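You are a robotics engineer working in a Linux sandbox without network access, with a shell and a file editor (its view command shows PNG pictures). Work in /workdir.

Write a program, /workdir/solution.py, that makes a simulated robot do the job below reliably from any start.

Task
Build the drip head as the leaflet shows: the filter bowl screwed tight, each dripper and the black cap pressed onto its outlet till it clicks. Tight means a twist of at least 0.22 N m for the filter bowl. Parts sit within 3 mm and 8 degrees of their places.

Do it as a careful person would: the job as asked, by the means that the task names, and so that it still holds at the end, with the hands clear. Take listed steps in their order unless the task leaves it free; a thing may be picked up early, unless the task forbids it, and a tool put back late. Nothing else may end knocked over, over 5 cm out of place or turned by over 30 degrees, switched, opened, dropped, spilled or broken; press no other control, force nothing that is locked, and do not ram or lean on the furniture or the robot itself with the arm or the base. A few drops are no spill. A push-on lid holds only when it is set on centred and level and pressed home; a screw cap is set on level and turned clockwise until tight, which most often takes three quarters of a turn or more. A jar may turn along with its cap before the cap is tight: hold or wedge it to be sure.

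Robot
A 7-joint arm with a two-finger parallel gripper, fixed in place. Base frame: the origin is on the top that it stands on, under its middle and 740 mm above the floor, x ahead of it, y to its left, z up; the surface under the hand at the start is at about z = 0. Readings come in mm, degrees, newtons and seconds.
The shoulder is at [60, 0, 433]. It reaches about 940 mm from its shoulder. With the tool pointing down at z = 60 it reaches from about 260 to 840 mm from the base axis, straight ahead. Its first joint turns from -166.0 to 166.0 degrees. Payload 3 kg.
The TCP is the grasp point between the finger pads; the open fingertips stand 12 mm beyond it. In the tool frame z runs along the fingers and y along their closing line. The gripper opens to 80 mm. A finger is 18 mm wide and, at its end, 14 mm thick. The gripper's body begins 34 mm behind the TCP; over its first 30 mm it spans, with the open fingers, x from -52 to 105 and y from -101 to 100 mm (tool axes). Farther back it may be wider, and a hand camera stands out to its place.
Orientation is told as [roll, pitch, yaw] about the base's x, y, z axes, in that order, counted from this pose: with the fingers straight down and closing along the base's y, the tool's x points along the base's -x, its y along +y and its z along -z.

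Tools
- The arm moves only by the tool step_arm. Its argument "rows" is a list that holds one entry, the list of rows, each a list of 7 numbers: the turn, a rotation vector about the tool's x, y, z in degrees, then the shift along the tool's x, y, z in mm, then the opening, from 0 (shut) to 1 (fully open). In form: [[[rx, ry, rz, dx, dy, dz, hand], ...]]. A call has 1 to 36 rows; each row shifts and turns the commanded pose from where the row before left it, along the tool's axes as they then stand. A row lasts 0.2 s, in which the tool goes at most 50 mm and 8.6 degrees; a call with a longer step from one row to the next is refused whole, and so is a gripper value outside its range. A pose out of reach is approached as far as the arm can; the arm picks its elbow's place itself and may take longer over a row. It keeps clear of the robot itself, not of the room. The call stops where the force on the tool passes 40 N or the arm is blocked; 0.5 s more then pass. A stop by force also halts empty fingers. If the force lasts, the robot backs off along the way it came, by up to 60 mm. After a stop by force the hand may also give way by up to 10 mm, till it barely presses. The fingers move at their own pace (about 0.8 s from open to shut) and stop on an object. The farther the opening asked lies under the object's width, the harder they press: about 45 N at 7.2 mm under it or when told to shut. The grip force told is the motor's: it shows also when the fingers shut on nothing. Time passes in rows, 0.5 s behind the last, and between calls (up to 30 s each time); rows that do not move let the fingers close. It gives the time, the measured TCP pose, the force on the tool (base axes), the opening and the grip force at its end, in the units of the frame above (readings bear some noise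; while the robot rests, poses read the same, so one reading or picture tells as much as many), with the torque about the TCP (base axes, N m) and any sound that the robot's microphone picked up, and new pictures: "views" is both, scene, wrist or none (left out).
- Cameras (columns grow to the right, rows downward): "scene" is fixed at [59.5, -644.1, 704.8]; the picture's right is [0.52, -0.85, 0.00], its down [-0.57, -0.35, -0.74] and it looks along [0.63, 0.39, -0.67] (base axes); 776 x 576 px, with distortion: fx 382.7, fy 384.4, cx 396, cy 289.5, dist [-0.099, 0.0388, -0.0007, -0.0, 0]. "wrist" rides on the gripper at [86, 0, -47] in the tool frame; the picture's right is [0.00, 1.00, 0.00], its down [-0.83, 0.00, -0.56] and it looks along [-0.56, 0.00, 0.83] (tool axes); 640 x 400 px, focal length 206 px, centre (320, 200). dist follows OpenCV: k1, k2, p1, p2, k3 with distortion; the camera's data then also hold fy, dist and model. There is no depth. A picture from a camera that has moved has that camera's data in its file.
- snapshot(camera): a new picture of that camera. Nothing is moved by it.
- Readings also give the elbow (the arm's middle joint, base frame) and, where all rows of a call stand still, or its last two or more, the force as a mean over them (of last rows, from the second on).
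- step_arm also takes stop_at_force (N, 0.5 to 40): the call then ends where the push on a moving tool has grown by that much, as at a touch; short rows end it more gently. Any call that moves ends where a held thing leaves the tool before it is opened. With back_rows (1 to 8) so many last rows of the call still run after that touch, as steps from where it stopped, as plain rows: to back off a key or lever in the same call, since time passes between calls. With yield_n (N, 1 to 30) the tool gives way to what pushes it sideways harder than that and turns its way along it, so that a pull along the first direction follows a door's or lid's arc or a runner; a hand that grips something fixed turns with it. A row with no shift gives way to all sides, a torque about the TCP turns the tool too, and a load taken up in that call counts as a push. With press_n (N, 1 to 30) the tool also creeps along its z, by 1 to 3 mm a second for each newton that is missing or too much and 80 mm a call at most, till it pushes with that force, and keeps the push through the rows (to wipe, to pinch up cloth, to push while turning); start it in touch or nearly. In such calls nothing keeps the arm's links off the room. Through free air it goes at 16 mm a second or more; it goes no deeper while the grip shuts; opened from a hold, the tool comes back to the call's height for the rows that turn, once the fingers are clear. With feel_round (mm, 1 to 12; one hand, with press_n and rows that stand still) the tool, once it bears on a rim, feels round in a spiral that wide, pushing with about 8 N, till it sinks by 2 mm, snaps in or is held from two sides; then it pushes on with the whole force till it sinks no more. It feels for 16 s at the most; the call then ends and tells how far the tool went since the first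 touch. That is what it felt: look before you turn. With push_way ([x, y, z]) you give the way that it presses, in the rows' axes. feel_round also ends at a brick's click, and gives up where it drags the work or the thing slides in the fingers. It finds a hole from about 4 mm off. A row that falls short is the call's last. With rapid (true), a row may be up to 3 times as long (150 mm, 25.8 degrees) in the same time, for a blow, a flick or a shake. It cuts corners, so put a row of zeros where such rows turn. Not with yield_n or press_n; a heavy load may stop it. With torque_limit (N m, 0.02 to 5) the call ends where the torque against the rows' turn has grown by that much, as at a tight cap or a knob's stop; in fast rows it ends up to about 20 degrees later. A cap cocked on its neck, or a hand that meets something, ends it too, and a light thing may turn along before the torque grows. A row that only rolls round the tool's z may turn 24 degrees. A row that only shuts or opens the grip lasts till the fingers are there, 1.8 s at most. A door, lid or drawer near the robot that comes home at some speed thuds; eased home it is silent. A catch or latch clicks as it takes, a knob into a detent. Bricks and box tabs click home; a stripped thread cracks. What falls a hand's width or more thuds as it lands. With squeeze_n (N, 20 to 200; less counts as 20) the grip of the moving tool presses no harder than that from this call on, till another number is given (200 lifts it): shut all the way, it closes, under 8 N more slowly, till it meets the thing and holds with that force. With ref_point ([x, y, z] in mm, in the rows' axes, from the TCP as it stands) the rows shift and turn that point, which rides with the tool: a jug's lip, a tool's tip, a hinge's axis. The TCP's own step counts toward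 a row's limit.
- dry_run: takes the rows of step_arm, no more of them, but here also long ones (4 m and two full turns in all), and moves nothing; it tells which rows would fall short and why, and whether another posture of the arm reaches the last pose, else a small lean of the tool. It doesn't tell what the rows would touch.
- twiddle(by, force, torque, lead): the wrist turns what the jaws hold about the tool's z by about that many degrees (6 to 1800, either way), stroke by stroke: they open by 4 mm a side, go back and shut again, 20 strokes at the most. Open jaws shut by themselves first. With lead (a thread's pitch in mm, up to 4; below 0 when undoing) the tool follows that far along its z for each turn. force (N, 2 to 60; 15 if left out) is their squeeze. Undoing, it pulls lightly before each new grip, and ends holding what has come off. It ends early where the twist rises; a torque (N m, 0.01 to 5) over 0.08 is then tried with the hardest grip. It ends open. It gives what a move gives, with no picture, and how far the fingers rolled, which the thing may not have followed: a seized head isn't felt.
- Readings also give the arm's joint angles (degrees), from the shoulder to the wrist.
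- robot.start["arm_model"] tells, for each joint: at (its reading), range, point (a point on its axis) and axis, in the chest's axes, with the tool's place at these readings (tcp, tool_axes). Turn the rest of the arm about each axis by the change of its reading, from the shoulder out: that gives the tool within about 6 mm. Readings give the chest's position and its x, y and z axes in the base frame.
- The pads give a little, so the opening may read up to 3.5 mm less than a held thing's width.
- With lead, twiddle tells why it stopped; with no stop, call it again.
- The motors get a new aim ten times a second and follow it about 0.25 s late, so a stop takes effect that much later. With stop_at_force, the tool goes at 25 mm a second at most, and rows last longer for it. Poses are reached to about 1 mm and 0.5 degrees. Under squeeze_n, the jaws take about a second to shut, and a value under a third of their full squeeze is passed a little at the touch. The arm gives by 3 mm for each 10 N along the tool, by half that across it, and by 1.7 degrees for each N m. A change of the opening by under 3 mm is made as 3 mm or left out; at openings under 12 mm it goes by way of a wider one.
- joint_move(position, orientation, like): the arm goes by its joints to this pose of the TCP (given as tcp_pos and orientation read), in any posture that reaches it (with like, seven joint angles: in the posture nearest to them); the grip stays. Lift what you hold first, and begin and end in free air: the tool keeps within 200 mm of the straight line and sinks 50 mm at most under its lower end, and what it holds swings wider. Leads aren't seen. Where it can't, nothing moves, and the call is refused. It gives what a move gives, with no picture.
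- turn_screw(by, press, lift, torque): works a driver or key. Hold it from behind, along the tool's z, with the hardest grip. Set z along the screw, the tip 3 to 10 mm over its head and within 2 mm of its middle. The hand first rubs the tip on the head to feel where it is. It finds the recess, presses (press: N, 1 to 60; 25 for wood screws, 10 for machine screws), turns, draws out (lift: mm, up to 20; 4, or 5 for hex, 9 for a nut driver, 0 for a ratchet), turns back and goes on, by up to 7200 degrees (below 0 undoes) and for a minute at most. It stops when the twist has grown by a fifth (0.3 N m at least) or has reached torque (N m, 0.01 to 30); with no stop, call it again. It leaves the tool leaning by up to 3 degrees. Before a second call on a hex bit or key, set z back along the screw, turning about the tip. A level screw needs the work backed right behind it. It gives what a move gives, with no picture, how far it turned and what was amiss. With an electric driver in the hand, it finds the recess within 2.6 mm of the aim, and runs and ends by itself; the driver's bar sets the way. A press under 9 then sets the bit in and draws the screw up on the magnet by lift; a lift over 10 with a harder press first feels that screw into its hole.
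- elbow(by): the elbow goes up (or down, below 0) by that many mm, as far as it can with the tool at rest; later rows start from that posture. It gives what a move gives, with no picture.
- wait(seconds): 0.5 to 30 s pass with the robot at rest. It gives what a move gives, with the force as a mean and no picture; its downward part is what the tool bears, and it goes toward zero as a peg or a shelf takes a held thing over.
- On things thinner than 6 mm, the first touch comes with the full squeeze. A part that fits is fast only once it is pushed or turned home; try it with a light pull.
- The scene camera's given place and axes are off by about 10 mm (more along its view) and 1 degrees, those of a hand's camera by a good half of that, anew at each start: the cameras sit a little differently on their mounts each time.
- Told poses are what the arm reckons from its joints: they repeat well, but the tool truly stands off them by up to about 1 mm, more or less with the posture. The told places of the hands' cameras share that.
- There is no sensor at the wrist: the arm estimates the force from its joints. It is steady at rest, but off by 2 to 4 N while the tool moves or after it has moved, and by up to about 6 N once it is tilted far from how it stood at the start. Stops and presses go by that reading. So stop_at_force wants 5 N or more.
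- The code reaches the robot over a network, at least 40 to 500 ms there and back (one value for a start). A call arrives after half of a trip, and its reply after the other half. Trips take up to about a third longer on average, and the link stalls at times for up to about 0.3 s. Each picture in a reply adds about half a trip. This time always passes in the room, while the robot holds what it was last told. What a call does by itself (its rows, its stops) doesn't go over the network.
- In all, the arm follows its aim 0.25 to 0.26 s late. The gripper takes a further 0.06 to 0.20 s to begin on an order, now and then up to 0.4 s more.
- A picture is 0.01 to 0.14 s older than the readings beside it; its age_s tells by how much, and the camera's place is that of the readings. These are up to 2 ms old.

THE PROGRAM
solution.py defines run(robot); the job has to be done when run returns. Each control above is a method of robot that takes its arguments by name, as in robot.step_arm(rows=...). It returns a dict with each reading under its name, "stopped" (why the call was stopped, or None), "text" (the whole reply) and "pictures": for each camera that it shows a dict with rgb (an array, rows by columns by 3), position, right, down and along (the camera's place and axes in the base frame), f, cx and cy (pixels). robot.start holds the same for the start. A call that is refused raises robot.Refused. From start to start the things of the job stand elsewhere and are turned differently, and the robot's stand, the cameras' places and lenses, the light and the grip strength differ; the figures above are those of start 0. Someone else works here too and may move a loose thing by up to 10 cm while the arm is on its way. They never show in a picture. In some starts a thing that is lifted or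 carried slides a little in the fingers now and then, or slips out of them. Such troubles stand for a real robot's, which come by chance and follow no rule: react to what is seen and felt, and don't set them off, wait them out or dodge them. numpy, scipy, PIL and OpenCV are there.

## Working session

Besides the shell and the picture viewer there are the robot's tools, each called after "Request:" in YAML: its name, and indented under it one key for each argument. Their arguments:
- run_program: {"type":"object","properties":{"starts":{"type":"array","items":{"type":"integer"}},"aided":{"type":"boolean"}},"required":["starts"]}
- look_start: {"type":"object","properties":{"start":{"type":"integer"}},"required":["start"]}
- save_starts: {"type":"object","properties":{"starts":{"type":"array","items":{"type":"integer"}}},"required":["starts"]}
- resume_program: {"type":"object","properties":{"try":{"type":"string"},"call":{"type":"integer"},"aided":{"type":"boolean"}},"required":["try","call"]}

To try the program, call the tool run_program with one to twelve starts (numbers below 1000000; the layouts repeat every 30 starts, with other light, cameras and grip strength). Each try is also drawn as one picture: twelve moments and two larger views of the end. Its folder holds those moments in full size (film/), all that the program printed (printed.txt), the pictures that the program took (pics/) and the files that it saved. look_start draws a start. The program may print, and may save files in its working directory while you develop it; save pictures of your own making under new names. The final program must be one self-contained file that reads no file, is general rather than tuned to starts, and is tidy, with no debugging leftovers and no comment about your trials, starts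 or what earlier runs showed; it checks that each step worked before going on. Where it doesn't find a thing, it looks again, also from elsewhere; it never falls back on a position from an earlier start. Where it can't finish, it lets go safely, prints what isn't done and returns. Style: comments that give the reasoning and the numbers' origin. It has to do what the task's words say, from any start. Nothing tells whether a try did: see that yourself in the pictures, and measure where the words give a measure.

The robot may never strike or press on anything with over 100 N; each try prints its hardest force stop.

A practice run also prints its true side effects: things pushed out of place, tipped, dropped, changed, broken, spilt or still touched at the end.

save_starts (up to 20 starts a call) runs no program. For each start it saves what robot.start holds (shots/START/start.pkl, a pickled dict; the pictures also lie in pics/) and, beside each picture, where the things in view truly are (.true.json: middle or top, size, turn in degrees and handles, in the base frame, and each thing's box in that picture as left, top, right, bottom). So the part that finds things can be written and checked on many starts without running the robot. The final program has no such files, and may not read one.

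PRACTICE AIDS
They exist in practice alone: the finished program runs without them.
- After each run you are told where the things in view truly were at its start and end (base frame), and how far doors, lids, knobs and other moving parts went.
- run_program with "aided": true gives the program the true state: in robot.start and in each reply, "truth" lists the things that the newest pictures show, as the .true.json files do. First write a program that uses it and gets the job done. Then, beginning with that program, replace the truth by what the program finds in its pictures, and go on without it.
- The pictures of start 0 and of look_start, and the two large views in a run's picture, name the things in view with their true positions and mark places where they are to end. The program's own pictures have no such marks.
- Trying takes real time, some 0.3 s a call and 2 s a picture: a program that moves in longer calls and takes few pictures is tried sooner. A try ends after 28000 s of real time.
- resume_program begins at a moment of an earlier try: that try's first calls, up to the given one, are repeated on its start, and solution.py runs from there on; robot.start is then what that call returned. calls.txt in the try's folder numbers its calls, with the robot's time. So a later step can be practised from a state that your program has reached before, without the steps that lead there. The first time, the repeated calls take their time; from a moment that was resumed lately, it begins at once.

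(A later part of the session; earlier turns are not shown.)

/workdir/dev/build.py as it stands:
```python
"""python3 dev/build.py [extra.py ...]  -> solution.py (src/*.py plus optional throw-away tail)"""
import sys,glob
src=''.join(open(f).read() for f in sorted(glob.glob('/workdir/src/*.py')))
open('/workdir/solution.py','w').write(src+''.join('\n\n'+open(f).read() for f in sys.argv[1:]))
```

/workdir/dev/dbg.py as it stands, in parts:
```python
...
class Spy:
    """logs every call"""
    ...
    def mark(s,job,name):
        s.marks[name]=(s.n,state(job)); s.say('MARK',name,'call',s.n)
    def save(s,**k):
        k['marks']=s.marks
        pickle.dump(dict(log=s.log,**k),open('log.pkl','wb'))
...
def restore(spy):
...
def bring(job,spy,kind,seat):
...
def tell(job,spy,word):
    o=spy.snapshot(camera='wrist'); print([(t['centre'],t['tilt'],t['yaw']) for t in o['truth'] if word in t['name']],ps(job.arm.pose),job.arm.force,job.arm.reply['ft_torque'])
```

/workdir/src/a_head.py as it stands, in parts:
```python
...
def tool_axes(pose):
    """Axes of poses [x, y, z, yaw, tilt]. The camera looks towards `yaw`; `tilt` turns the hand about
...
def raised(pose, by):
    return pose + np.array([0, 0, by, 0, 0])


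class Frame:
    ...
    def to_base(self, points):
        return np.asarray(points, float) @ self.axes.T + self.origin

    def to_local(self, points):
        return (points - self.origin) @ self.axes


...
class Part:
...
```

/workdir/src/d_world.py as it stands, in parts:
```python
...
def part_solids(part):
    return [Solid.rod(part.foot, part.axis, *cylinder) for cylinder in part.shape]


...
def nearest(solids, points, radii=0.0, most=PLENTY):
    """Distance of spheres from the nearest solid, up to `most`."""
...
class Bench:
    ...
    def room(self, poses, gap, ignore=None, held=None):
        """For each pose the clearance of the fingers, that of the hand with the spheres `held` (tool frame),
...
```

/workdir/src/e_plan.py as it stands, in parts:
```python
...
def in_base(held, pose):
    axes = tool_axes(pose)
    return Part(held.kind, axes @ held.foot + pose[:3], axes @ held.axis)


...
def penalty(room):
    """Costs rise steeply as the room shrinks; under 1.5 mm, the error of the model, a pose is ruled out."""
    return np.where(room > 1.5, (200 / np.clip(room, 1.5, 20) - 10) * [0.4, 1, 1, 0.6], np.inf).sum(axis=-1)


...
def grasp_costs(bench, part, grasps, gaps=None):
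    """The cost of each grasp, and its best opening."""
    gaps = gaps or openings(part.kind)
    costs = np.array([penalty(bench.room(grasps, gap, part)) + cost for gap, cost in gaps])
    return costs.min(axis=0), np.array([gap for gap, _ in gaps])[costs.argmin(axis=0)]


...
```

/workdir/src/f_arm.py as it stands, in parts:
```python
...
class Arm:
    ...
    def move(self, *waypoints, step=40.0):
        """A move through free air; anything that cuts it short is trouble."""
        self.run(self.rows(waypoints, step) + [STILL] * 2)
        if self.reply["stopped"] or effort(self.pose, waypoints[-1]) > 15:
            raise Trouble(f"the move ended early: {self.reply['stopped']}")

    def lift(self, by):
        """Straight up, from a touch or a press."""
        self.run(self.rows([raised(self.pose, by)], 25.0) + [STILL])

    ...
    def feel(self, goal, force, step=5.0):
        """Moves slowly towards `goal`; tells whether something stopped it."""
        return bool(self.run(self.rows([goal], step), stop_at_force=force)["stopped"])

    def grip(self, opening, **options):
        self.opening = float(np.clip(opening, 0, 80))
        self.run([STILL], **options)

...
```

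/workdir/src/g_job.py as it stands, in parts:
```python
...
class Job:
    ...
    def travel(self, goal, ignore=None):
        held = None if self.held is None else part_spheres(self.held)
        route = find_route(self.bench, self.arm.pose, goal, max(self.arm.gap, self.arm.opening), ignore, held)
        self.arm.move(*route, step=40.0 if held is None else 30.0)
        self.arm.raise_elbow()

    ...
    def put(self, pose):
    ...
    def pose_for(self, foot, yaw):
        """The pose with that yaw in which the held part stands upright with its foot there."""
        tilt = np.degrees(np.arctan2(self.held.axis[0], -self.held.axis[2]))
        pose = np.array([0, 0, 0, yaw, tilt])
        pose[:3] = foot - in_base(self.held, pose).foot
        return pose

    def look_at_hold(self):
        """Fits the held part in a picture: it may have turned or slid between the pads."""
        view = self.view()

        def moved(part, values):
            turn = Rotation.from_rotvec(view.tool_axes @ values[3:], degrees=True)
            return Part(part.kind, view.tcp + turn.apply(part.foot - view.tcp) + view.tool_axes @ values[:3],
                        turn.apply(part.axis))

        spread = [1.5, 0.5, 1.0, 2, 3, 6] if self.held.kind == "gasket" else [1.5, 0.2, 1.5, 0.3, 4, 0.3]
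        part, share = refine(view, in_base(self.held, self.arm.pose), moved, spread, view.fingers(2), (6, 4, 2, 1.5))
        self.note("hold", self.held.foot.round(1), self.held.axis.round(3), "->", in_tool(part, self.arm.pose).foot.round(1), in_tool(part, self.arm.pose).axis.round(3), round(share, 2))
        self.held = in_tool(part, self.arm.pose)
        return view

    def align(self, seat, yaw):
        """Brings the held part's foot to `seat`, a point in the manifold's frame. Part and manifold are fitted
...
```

Request:
resume_program:
  try: "025_start2"
  call: 161
  aided: true

```text
start 2: the program ran to its end; ended at 378 s after 27 calls; force stops 0; side effects: dr bowl is still touched; picture: runs/026_start2/film.png
truly, at the start (base frame, mm): filter screen middle [686.0, 80.0, 31.0], turned 118.0 degrees; rubber gasket middle [836.0, -84.0, 12.0], turned 94.0 degrees; filter bowl middle [685.0, -44.0, 27.0], turned -1.0 degrees; blue dripper middle [709.0, 319.0, 10.0], turned 10.0 degrees; red dripper middle [775.0, 147.0, 10.0], turned 131.0 degrees; blanking cap middle [836.0, 69.0, 10.0], turned 98.0 degrees; yellow dripper middle [827.0, 133.0, 10.0], turned 119.0 degrees; red dripper middle [765.0, 278.0, 10.0], turned 16.0 degrees; green dripper middle [826.0, -12.0, 10.0], turned -73.0 degrees; leaflet middle [426.0, 86.0, 133.0], turned 74.0 degrees
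truly, at the end (base frame, mm): rubber gasket middle [637.0, 48.0, 38.0], turned 101.0 degrees; filter bowl middle [636.0, 48.0, 80.0], turned 108.0 degrees; blue dripper middle [709.0, 319.0, 10.0], turned 10.0 degrees; red dripper middle [775.0, 147.0, 10.0], turned 131.0 degrees; blanking cap middle [836.0, 69.0, 10.0], turned 98.0 degrees; yellow dripper middle [827.0, 133.0, 10.0], turned 119.0 degrees; red dripper middle [765.0, 278.0, 10.0], turned 16.0 degrees; green dripper middle [826.0, -12.0, 10.0], turned -73.0 degrees; leaflet middle [426.0, 86.0, 133.0], turned 74.0 degrees; long axle sleeve middle [728.0, 470.0, 19.0], turned 94.0 degrees
[([636.0, 48.0, 82.0], 0, -52.0)] [635.8 47.8 101.6 -109.0 0.1] [-0.6 -1.6  6.4] [0.02, 0.38, 0.0]
[([636.0, 48.0, 80.0], 0, 168.0)] [635.7 48.3 98.6 -109.0 0.0] [-0.9 -3.   3.4] [0.27, 0.21, -0.02]
[([636.0, 48.0, 80.0], 0, 128.0)] [636.8 48.3 97.6 -9.5 -0.4] [-0.2 -0.6  0.4] [0.02, -0.05, 0.02]
stopped in row 7: the torque grew by the amount asked; the commanded pose is now the measured one
[([636.0, 48.0, 80.0], 0, 124.0)] [636.8 48.2 97.6 -13.6 -0.4] [-0.5  1.   0.5] [-0.01, -0.06, 0.07]
[([636.0, 48.0, 80.0], 0, 120.0)] [636.8 48.2 97.5 -17.7 -0.3] [-0.2  1.  -0.2] [-0.01, -0.06, 0.04]
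[([636.0, 48.0, 80.0], 0, 116.0)] [636.8 48.2 97.5 -21.8 -0.3] [0.5 0.3 2.4] [0.08, 0.04, 0.0]
[([636.0, 48.0, 80.0], 0, 112.0)] [636.8 48.1 97.5 -25.4 -0.3] [2.6 0.1 0.9] [0.14, 0.2, -0.01]
[([636.0, 48.0, 80.0], 0, 108.0)] [636.8 48.1 97.4 -29.5 -0.3] [ 2.2 -1.5  1.7] [0.3, 0.16, 0.01]
[{'name': 'filter bowl', 'centre': [636.0, 48.0, 80.0], 'size': [56.0, 56.0, 70.0], 'yaw': 108.0, 'tilt': 0, 'foot_top_z': [45.0, 115.0]}]
```

```bash
cd /workdir; grep -v snap runs/026_start2/log.txt | cut -c1-300 | tail -14
```

```text
#158 step_arm 1  t342.5 [635.7, 47.8, 101.4] [-0.2, 0.2, -109.0] F [1.7, 1.2, 0.6] T [-0.01, 0.02, -0.02] gap 60.0 0.0 q [41, 47, -34, 115, 49, 34, 82] mean force: [1.91, 0.84, 0.68]
#159 step_arm 8  t345.2 [636.4, 48.5, 99.6] [-0.1, 0.0, 31.1] F [0.6, -0.5, 1.7] T [0.24, 0.05, 0.02] gap 60.0 0.0 q [16, 40, -10, 117, 15, 24, -37] 
#160 step_arm 1 {'squeeze_n': 200} t347.3 [636.6, 48.5, 99.7] [-0.1, 0.0, 30.9] F [0.6, -0.4, 1.6] T [0.21, 0.05, 0.01] gap 50.7 25.9 q [16, 40, -10, 117, 16, 24, -37] mean force: [0.63, -0.51, 1.58]
#161 step_arm 20 {'press_n': 4.0, 'torque_limit': 0.25} t352.8 [635.7, 48.3, 98.6] [-0.2, 0.0, -109.0] F [-0.9, -3.0, 3.4] T [0.27, 0.21, -0.02] gap 50.7 25.4 q [40, 47, -32, 114, 47, 33, 83] 
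#163 step_arm 1  t355.0 [635.8, 49.0, 98.4] [0.1, 0.1, -109.1] F [0.2, -0.8, 2.6] T [0.25, -0.02, -0.04] gap 60.6 0.0 q [40, 47, -32, 115, 47, 32, 83] mean force: [-0.5, -1.72, 3.09]
#164 step_arm 8  t357.9 [636.5, 49.2, 98.3] [0.0, -0.4, 31.0] F [0.7, -0.8, 1.3] T [0.19, 0.17, -0.07] gap 60.6 0.0 q [14, 40, -8, 118, 13, 23, -35] 
#165 step_arm 1 {'squeeze_n': 200} t359.8 [636.7, 48.8, 98.3] [0.0, -0.4, 30.8] F [3.6, -2.9, 2.3] T [0.23, 0.26, -0.07] gap 51.0 26.2 q [14, 40, -8, 118, 13, 23, -35] mean force: [2.86, -2.44, 2.01]
#166 step_arm 20 {'press_n': 4.0, 'torque_limit': 0.25} t362.4 [636.8, 48.3, 97.6] [0.0, -0.4, -9.5] F [-0.2, -0.6, 0.4] T [0.02, -0.05, 0.02] gap 51.0 26.2 q [22, 41, -15, 117, 24, 25, -2] stopped in row 7: the torque grew by the amount asked; the commanded pose is now the measured one
MARK snug call 167
#168 step_arm 4  t365.0 [636.8, 48.2, 97.6] [0.0, -0.4, -13.6] F [-0.5, 1.0, 0.5] T [-0.01, -0.06, 0.07] gap 51.0 25.8 q [22, 41, -16, 117, 24, 25, 2] mean force: [-0.38, 1.17, 0.46]
#170 step_arm 4  t367.8 [636.8, 48.2, 97.5] [0.0, -0.3, -17.7] F [-0.2, 1.0, -0.2] T [-0.01, -0.06, 0.04] gap 51.0 25.9 q [23, 41, -16, 117, 26, 25, 5] mean force: [-0.22, 0.88, -0.15]
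#172 step_arm 4  t370.6 [636.8, 48.2, 97.5] [0.0, -0.3, -21.8] F [0.5, 0.3, 2.4] T [0.08, 0.04, 0.0] gap 51.0 26.2 q [24, 41, -17, 117, 26, 25, 9] mean force: [0.41, 0.33, 2.22]
#174 step_arm 4  t373.4 [636.8, 48.1, 97.5] [0.0, -0.3, -25.4] F [2.6, 0.1, 0.9] T [0.14, 0.2, -0.01] gap 51.0 26.0 q [25, 42, -18, 117, 27, 26, 12] mean force: [2.52, 0.04, 0.85]
#176 step_arm 4  t376.1 [636.8, 48.1, 97.4] [0.0, -0.3, -29.5] F [2.2, -1.5, 1.7] T [0.3, 0.16, 0.01] gap 51.0 26.1 q [25, 42, -18, 116, 28, 26, 15] mean force: [2.22, -1.72, 1.74]
```

```bash
cd /workdir; cat > dev/e6.py <<'E'
def run(robot):
    spy=Spy(robot); job=restore(spy); arm=job.arm; m=job.bench.manifold
    try:
        done=False
        for k in range(7):
            arm.grip(60); arm.move(np.array([*arm.pose[:3],31,0])); arm.grip(0)
            for j in range(7):
                o=arm.run([[0,0,5,0,0,.05]]*4+[STILL]); t=[t for t in spy.snapshot(camera='wrist')['truth'] if 'bowl' in t['name']][0] if j==6 or o['ft_torque'][2]>.15 else None
                print(k,j,round(arm.pose[2],1),round(arm.pose[3]),arm.force,o['ft_torque'][2],t and (t['yaw'],t['foot_top_z']))
                if o['ft_torque'][2]>.3: done=True; break
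            if done: break
        spy.mark(job,'snug')
    except Exception: print(traceback.format_exc()[-600:])
    spy.save(state=None)
E
python3 dev/build.py dev/dbg.py dev/st.py dev/e6.py; tail -3 runs/026_start2/calls.txt
```

```text
186 376.1 s step_arm
187 376.7 s snapshot
188 377.4 s snapshot
```

Request:
resume_program:
  try: "026_start2"
  call: 186
  aided: true

```text
start 2: the program ran to its end; ended at 489 s after 50 calls; force stops 0; side effects: dr bowl is still touched; picture: runs/027_start2/film.png
truly, at the start (base frame, mm): filter screen middle [686.0, 80.0, 31.0], turned 118.0 degrees; rubber gasket middle [836.0, -84.0, 12.0], turned 94.0 degrees; filter bowl middle [685.0, -44.0, 27.0], turned -1.0 degrees; blue dripper middle [709.0, 319.0, 10.0], turned 10.0 degrees; red dripper middle [775.0, 147.0, 10.0], turned 131.0 degrees; blanking cap middle [836.0, 69.0, 10.0], turned 98.0 degrees; yellow dripper middle [827.0, 133.0, 10.0], turned 119.0 degrees; red dripper middle [765.0, 278.0, 10.0], turned 16.0 degrees; green dripper middle [826.0, -12.0, 10.0], turned -73.0 degrees; leaflet middle [426.0, 86.0, 133.0], turned 74.0 degrees
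truly, at the end (base frame, mm): rubber gasket middle [637.0, 48.0, 38.0], turned 101.0 degrees; filter bowl middle [636.0, 48.0, 75.0], turned -131.0 degrees; blue dripper middle [709.0, 319.0, 10.0], turned 10.0 degrees; red dripper middle [775.0, 147.0, 10.0], turned 131.0 degrees; blanking cap middle [836.0, 69.0, 10.0], turned 98.0 degrees; yellow dripper middle [827.0, 133.0, 10.0], turned 119.0 degrees; red dripper middle [765.0, 278.0, 10.0], turned 16.0 degrees; green dripper middle [826.0, -12.0, 10.0], turned -73.0 degrees; leaflet middle [426.0, 86.0, 133.0], turned 74.0 degrees; long axle sleeve middle [728.0, 470.0, 19.0], turned 94.0 degrees
0 0 97.6 11 [ 0.6 -1.   0.6] 0.07 None
0 1 97.5 -9 [ 1.6 -0.6  0.5] -0.02 None
0 2 97.3 -29 [0.  1.2 3.1] 0.04 None
0 3 97.1 -49 [-0.8 -0.4  3.3] 0.0 None
0 4 97.0 -69 [-2.   0.2  4.8] 0.04 None
0 5 96.8 -89 [-1.4 -1.1  5.4] 0.08 None
0 6 96.6 -109 [-5.7  0.3  9.7] 0.0 (-32.0, [44.0, 114.0])
1 0 94.8 11 [1.4 1.7 1.2] -0.07 None
1 1 94.6 -9 [2.2 1.6 1.4] -0.17 None
1 2 94.4 -29 [-0.7  0.5  4.5] 0.0 None
1 3 94.4 -49 [0.7 1.5 4.5] -0.13 None
1 4 94.2 -69 [-2.5 -2.6  5.6] -0.03 None
1 5 94.1 -89 [-1.7  0.4  4.4] 0.06 None
1 6 93.8 -109 [-3.7  1.5  5.2] 0.01 (-171.0, [43.0, 113.0])
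2 0 92.0 11 [-0.4  0.8  1.1] -0.12 None
2 1 91.8 -9 [0.3 1.  1.4] -0.1 None
2 2 91.7 -29 [ 0.5 -1.   5.5] -0.02 None
2 3 91.8 -49 [-0.5  1.3  4.9] -0.1 None
2 4 91.6 -69 [-2.3 -1.2  2.9] 0.02 None
2 5 91.3 -89 [-2.  -1.5  4.7] -0.02 None
2 6 91.1 -109 [-1.2 -1.5  8.5] 0.0 (49.0, [41.0, 112.0])
3 0 88.8 11 [-1.2  0.5  3.1] -0.15 None
3 1 88.7 -9 [2.1 1.8 2.2] -0.1 None
3 2 88.5 -29 [-0.4  1.1  2.9] -0.06 None
3 3 88.3 -49 [-1.4  2.4  5.3] 0.05 None
3 4 88.1 -69 [-2.4 -0.3  6.2] -0.08 None
3 5 87.9 -89 [-1.5  0.1  5.2] -0.01 None
3 6 87.7 -109 [-4.9  2.3  5.2] 0.1 (-92.0, [40.0, 110.0])
4 0 86.5 11 [0.3 0.6 2.9] -0.09 None
4 1 86.3 -7 [ 1.4 -0.6  0.4] 0.75 (-131.0, [40.0, 110.0])
```

```bash
cd /workdir; tail -3 runs/027_start2/log.txt | cut -c1-300; tail -4 runs/027_start2/calls.txt; cat > dev/e6.py <<'E'
def run(robot):
    spy=Spy(robot); job=restore(spy); arm=job.arm; m=job.bench.manifold
    def t(): return [(t['yaw']) for t in spy.snapshot(camera='wrist')['truth'] if 'bowl' in t['name']][0]
    try:
        for j in range(13):
            o=arm.run([[0,0,1,0,0,0]]*2+[STILL]*2)
            print(j,round(arm.pose[3],1),o['ft_torque'][2],t() if j%3==0 else '',end=' | ')
            if o['ft_torque'][2]>.6: break
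        print(t()); arm.grip(60); print(t(),arm.reply['ft_torque'],arm.pose[3]); arm.grip(0)
        for j in range(3):
            o=arm.run([[0,0,-.7,0,0,0]]+[STILL]*2)
            print(j,round(arm.pose[3],1),o['ft_torque'][2],t(),end=' | ')
    except Exception: print(traceback.format_exc()[-600:])
    spy.save(state=None)
E
sed -i 's/job=restore(spy); arm=job.arm;/job=restore(spy); arm=job.arm; arm.opening=0;/' dev/e6.py; python3 dev/build.py dev/dbg.py dev/st.py dev/e6.py
```

```text
#200 step_arm 5  t487.7 [636.8, 48.3, 86.3] [-0.1, -0.1, -7.4] F [1.4, -0.6, 0.4] T [-0.22, 0.28, 0.75] gap 50.1 26.0 q [18, 42, -12, 116, 20, 24, -2] 
#201 snap 4
MARK snug call 201
233 483.5 s step_arm
234 485.6 s step_arm
235 487.7 s step_arm
236 488.2 s snapshot
```

Request:
resume_program:
  try: "027_start2"
  call: 234
  aided: true

```text
start 2: the program ran to its end; ended at 528 s after 28 calls; force stops 0; side effects: dr bowl is still touched; picture: runs/028_start2/film.png
truly, at the start (base frame, mm): filter screen middle [686.0, 80.0, 31.0], turned 118.0 degrees; rubber gasket middle [836.0, -84.0, 12.0], turned 94.0 degrees; filter bowl middle [685.0, -44.0, 27.0], turned -1.0 degrees; blue dripper middle [709.0, 319.0, 10.0], turned 10.0 degrees; red dripper middle [775.0, 147.0, 10.0], turned 131.0 degrees; blanking cap middle [836.0, 69.0, 10.0], turned 98.0 degrees; yellow dripper middle [827.0, 133.0, 10.0], turned 119.0 degrees; red dripper middle [765.0, 278.0, 10.0], turned 16.0 degrees; green dripper middle [826.0, -12.0, 10.0], turned -73.0 degrees; leaflet middle [426.0, 86.0, 133.0], turned 74.0 degrees
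truly, at the end (base frame, mm): rubber gasket middle [637.0, 48.0, 38.0], turned 100.0 degrees; filter bowl middle [636.0, 48.0, 75.0], turned -131.0 degrees; blue dripper middle [709.0, 319.0, 10.0], turned 10.0 degrees; red dripper middle [775.0, 147.0, 10.0], turned 131.0 degrees; blanking cap middle [836.0, 69.0, 10.0], turned 98.0 degrees; yellow dripper middle [827.0, 133.0, 10.0], turned 119.0 degrees; red dripper middle [765.0, 278.0, 10.0], turned 16.0 degrees; green dripper middle [826.0, -12.0, 10.0], turned -73.0 degrees; leaflet middle [426.0, 86.0, 133.0], turned 74.0 degrees; long axle sleeve middle [728.0, 470.0, 19.0], turned 94.0 degrees
0 9.2 -0.13 -114.0 | 1 7.4 -0.06  | 2 5.2 0.0  | 3 3.4 -0.07 -120.0 | 4 1.2 -0.05  | 5 -0.6 -0.02  | 6 -2.7 -0.05 -126.0 | 7 -4.5 0.13  | 8 -6.2 0.43  | 9 -7.8 0.58 -130.0 | 10 -9.9 0.52  | 11 -11.6 0.45  | 12 -13.3 0.69 -131.0 | -131.0
-132.0 [0.05, -0.07, -0.13] -14.79999999999999
0 -14.3 0.12 -131.0 | 1 -13.6 -0.46 -131.0 | 2 -13.0 0.06 -131.0 |
```

```bash
cd /workdir; python3 - <<'E'
s=open('src/e_plan.py').read()
s=s.replace('''    costs = np.array([penalty(bench.room(grasps, gap, part)) + cost for gap, cost in gaps])
''','''    palm = HAND[:, :3] @ tool_axes(grasps).transpose(0, 2, 1) + grasps[:, None, :3]
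    touching = nearest(part_solids(part), palm, HAND[:, 3]).min(axis=1, initial=PLENTY) < 3
    costs = np.array([penalty(bench.room(grasps, gap, part)) + np.where(touching, np.inf, cost) for gap, cost in gaps])
''')
open('src/e_plan.py','w').write(s)
s=open('src/g_job.py').read()
s=s.replace("[1.5, 0.2, 1.5, 0.3, 4, 0.3]","[0.5, 0.1, 0.7, 0.1, 1.5, 0.1]")
open('src/g_job.py','w').write(s)
E
cat > dev/e6.py <<'E'
def run(robot):
    spy=Spy(robot); job=restore(spy); arm=job.arm; m=job.bench.manifold
    try:
        arm.grip(62); arm.lift(50); job.held=None; job.bench.fitted.append(Part('bowl',m.to_base([0,0,40]),UP))
        mv=bring(job,spy,'blue',m.to_base([75,0,DECK])); job.look_at_hold()
        job.travel(job.pose_for(m.to_base([75,0,BARB_TOP+12]),mv.put[3]))
        f=job.align([75,0,BARB_TOP+4],mv.put[3]); spy.mark(job,'hover'); tell(job,spy,'blue')
        arm.feel(raised(arm.pose,-20),6.,1.5); tell(job,spy,'blue'); print(f.to_local(in_base(job.held,arm.pose).foot))
        down=[float(x) for x in -UP@arm.axes]
        for force in (8.,14.,20.,26.):
            o=arm.run([STILL]*8,press_n=force,push_way=down); tell(job,spy,'blue')
            if 'click' in o['text']: print([k for k in o],o['text'][-300:]); break
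    except Exception: print(traceback.format_exc()[-600:])
    spy.save(state=None)
E
python3 dev/build.py dev/dbg.py dev/st.py dev/e6.py; tail -3 runs/028_start2/calls.txt
```

```text
260 525.1 s snapshot
261 527.1 s step_arm
262 527.7 s snapshot
```

Request:
resume_program:
  try: "028_start2"
  call: 254
  aided: true

```text
start 2: the program ran to its end; ended at 681 s after 78 calls; force stops 0; side effects: dr outlet0 is still touched; picture: runs/029_start2/film.png
truly, at the start (base frame, mm): filter screen middle [686.0, 80.0, 31.0], turned 118.0 degrees; rubber gasket middle [836.0, -84.0, 12.0], turned 94.0 degrees; filter bowl middle [685.0, -44.0, 27.0], turned -1.0 degrees; blue dripper middle [709.0, 319.0, 10.0], turned 10.0 degrees; red dripper middle [775.0, 147.0, 10.0], turned 131.0 degrees; blanking cap middle [836.0, 69.0, 10.0], turned 98.0 degrees; yellow dripper middle [827.0, 133.0, 10.0], turned 119.0 degrees; red dripper middle [765.0, 278.0, 10.0], turned 16.0 degrees; green dripper middle [826.0, -12.0, 10.0], turned -73.0 degrees; leaflet middle [426.0, 86.0, 133.0], turned 74.0 degrees
truly, at the end (base frame, mm): filter bowl middle [636.0, 48.0, 75.0], turned -132.0 degrees; blue dripper middle [631.0, 123.0, 51.0], turned -102.0 degrees; red dripper middle [775.0, 147.0, 10.0], turned 131.0 degrees; blanking cap middle [836.0, 69.0, 10.0], turned 98.0 degrees; yellow dripper middle [827.0, 133.0, 10.0], turned 119.0 degrees; red dripper middle [765.0, 278.0, 10.0], turned 16.0 degrees; leaflet middle [426.0, 86.0, 133.0], turned 74.0 degrees; long axle sleeve middle [728.0, 470.0, 19.0], turned 94.0 degrees; nylon sheave middle [802.0, 490.0, 8.0], turned 94.0 degrees; short collar middle [723.0, 535.0, 6.0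], turned 94.0 degrees
[([631.0, 122.0, 67.0], 2, -102.0)] [630.7 122.6 68.5 57.3 22.2] [-0.9 -1.   1.6] [0.34, -0.16, 0.01]
[([631.0, 122.0, 59.0], 2, -102.0)] [630.9 123.4 60.4 57.3 22.1] [ 3.   0.8 -0.1] [0.16, -0.09, -0.03]
[75.77649302 -0.41763141 43.2901427 ]
[([631.0, 122.0, 52.0], 2, -102.0)] [631.0 123.3 53.5 57.3 22.1] [ 1.2 -0.1 10. ] [0.35, 0.09, 0.06]
[([632.0, 122.0, 52.0], 1, -102.0)] [631.3 123.3 53.4 57.3 22.0] [ 0.6  0.1 11.2] [0.39, 0.04, 0.05]
[([632.0, 123.0, 52.0], 2, -102.0)] [631.4 123.4 53.2 57.3 22.1] [-5.3 -1.8 19.6] [0.3, 0.07, 0.08]
[([631.0, 123.0, 51.0], 1, -102.0)] [631.4 123.7 52.1 57.2 22.0] [-7.2 -1.4 25.9] [0.27, 0.08, 0.1]
```

```bash
cd /workdir; grep -v 'step_arm' runs/029_start2/log.txt | cut -c1-200; grep -E 'stopped|sound|heard' runs/029_start2/log.txt | cut -c1-350
```

```text
#155 snap 0
PLAN blue(712.9,320.6,10.0|-170 m0.91 c1.00) [710.9 320.2 14.9 190.0 10.0] 34.0 [719.6 -87.7 15.3 -100.0 10.0] 41 False
#159 snap 1
hover blue(712.9,320.6,10.0|-170 m0.91 c1.00) blue(712.2,319.4,10.0|-170 m1.00 c0.00) 0.86
#172 elbow  {'by': 100} t572.9 [721.1, -89.2, 36.5] [0.1, 9.6, -100.1] F [0.1, 1.1, 1.4] T [-0.06, -0.07, 0.0] gap 18.9 26.3 q [-6, 58, -3, 90, 22, 33, 74] out of reach, approached as far as the arm c
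#173 snap 2
#179 snap 3
PLAN blue(718.0,-83.0,10.0|-99 m0.83 c1.00) [716.9 -89.4 15.9 -99.2 50.0] 34.0 [716.4 -89.6 18.5 47.6 -34.0] 15 False
#182 snap 4
hover blue(718.0,-83.0,10.0|-99 m0.83 c1.00) blue(718.1,-82.6,10.0|-99 m1.00 c0.00) 0.86
#190 elbow  {'by': 100} t611.0 [717.7, -88.4, 39.1] [-0.4, -34.3, 47.7] F [1.3, 1.3, 0.4] T [-0.08, 0.05, -0.09] gap 19.2 26.0 q [-14, 57, 6, 96, 71, 26, -125] out of reach, approached as far as the a
#191 snap 5
#197 snap 6
#199 elbow  {'by': 100} t628.9 [740.7, -76.4, 121.8] [-0.1, 0.3, 7.5] F [0.0, -2.7, 2.1] T [0.35, 0.03, -0.01] gap 30.3 0.0 q [10, 52, -19, 91, 23, 41, -27] out of reach, approached as far as the arm 
#200 snap 7
PLAN blue(718.8,-88.3,10.0|up m0.74 c1.00) [718.8 -88.3 16.0 37.4 20.0] 34.0 [630.5 123.6 52.4 57.2 20.0] 16 True
#203 snap 8
hover blue(718.8,-88.3,10.0|up m0.74 c1.00) blue(718.5,-88.2,10.0|up m1.00 c0.00) 0.81
#211 snap 9
hold [-5.8  0.3 14.9] [ 0.347  0.    -0.938] -> [-6.3  0.3 15.4] [ 0.369  0.    -0.93 ] 0.41
#213 snap 10
hold [-6.3  0.3 15.4] [ 0.369  0.    -0.93 ] -> [-6.9  0.3 15.2] [ 0.38  -0.    -0.925] 0.4
align [ 0.3  0.1 -0.2] 32 [ 0.8  1.4 -7.6  0.   0.7]
#215 snap 11
hold [-6.9  0.3 15.2] [ 0.38  -0.    -0.925] -> [-7.1  0.3 15.4] [ 0.378  0.    -0.926] 0.4
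align [ 0.2 -0.2 -0.2] 32 [-0.  -1.3  0.2 -0.  -0. ]
MARK hover call 218
#219 snap 12
#221 snap 13
#223 snap 14
#225 snap 15
#227 snap 16
#229 snap 17
#220 step_arm 14 {'stop_at_force': 6.0} t665.3 [630.9, 123.4, 60.4] [-0.3, 22.1, 57.2] F [3.0, 0.8, -0.1] T [0.16, -0.09, -0.03] gap 19.2 26.0 q [30, 52, -15, 100, -2, 47, -37] stopped in row 8: the force on the tool changed by as much as was asked; the commanded pose now lies on the row's line, as far along as the tool got
#228 step_arm 8 {'press_n': 26.0, 'push_way': [-0.37622426313936574, 0.004851270400019647, 0.9265159302466135]} t679.5 [631.4, 123.7, 52.1] [-0.2, 22.0, 57.1] F [-7.2, -1.4, 25.9] T [0.27, 0.08, 0.1] gap 19.5 26.0 q [30, 53, -15, 99, -2, 46, -36] mean force: [-6.77, -1.17, 25.03] | heard: snap
```

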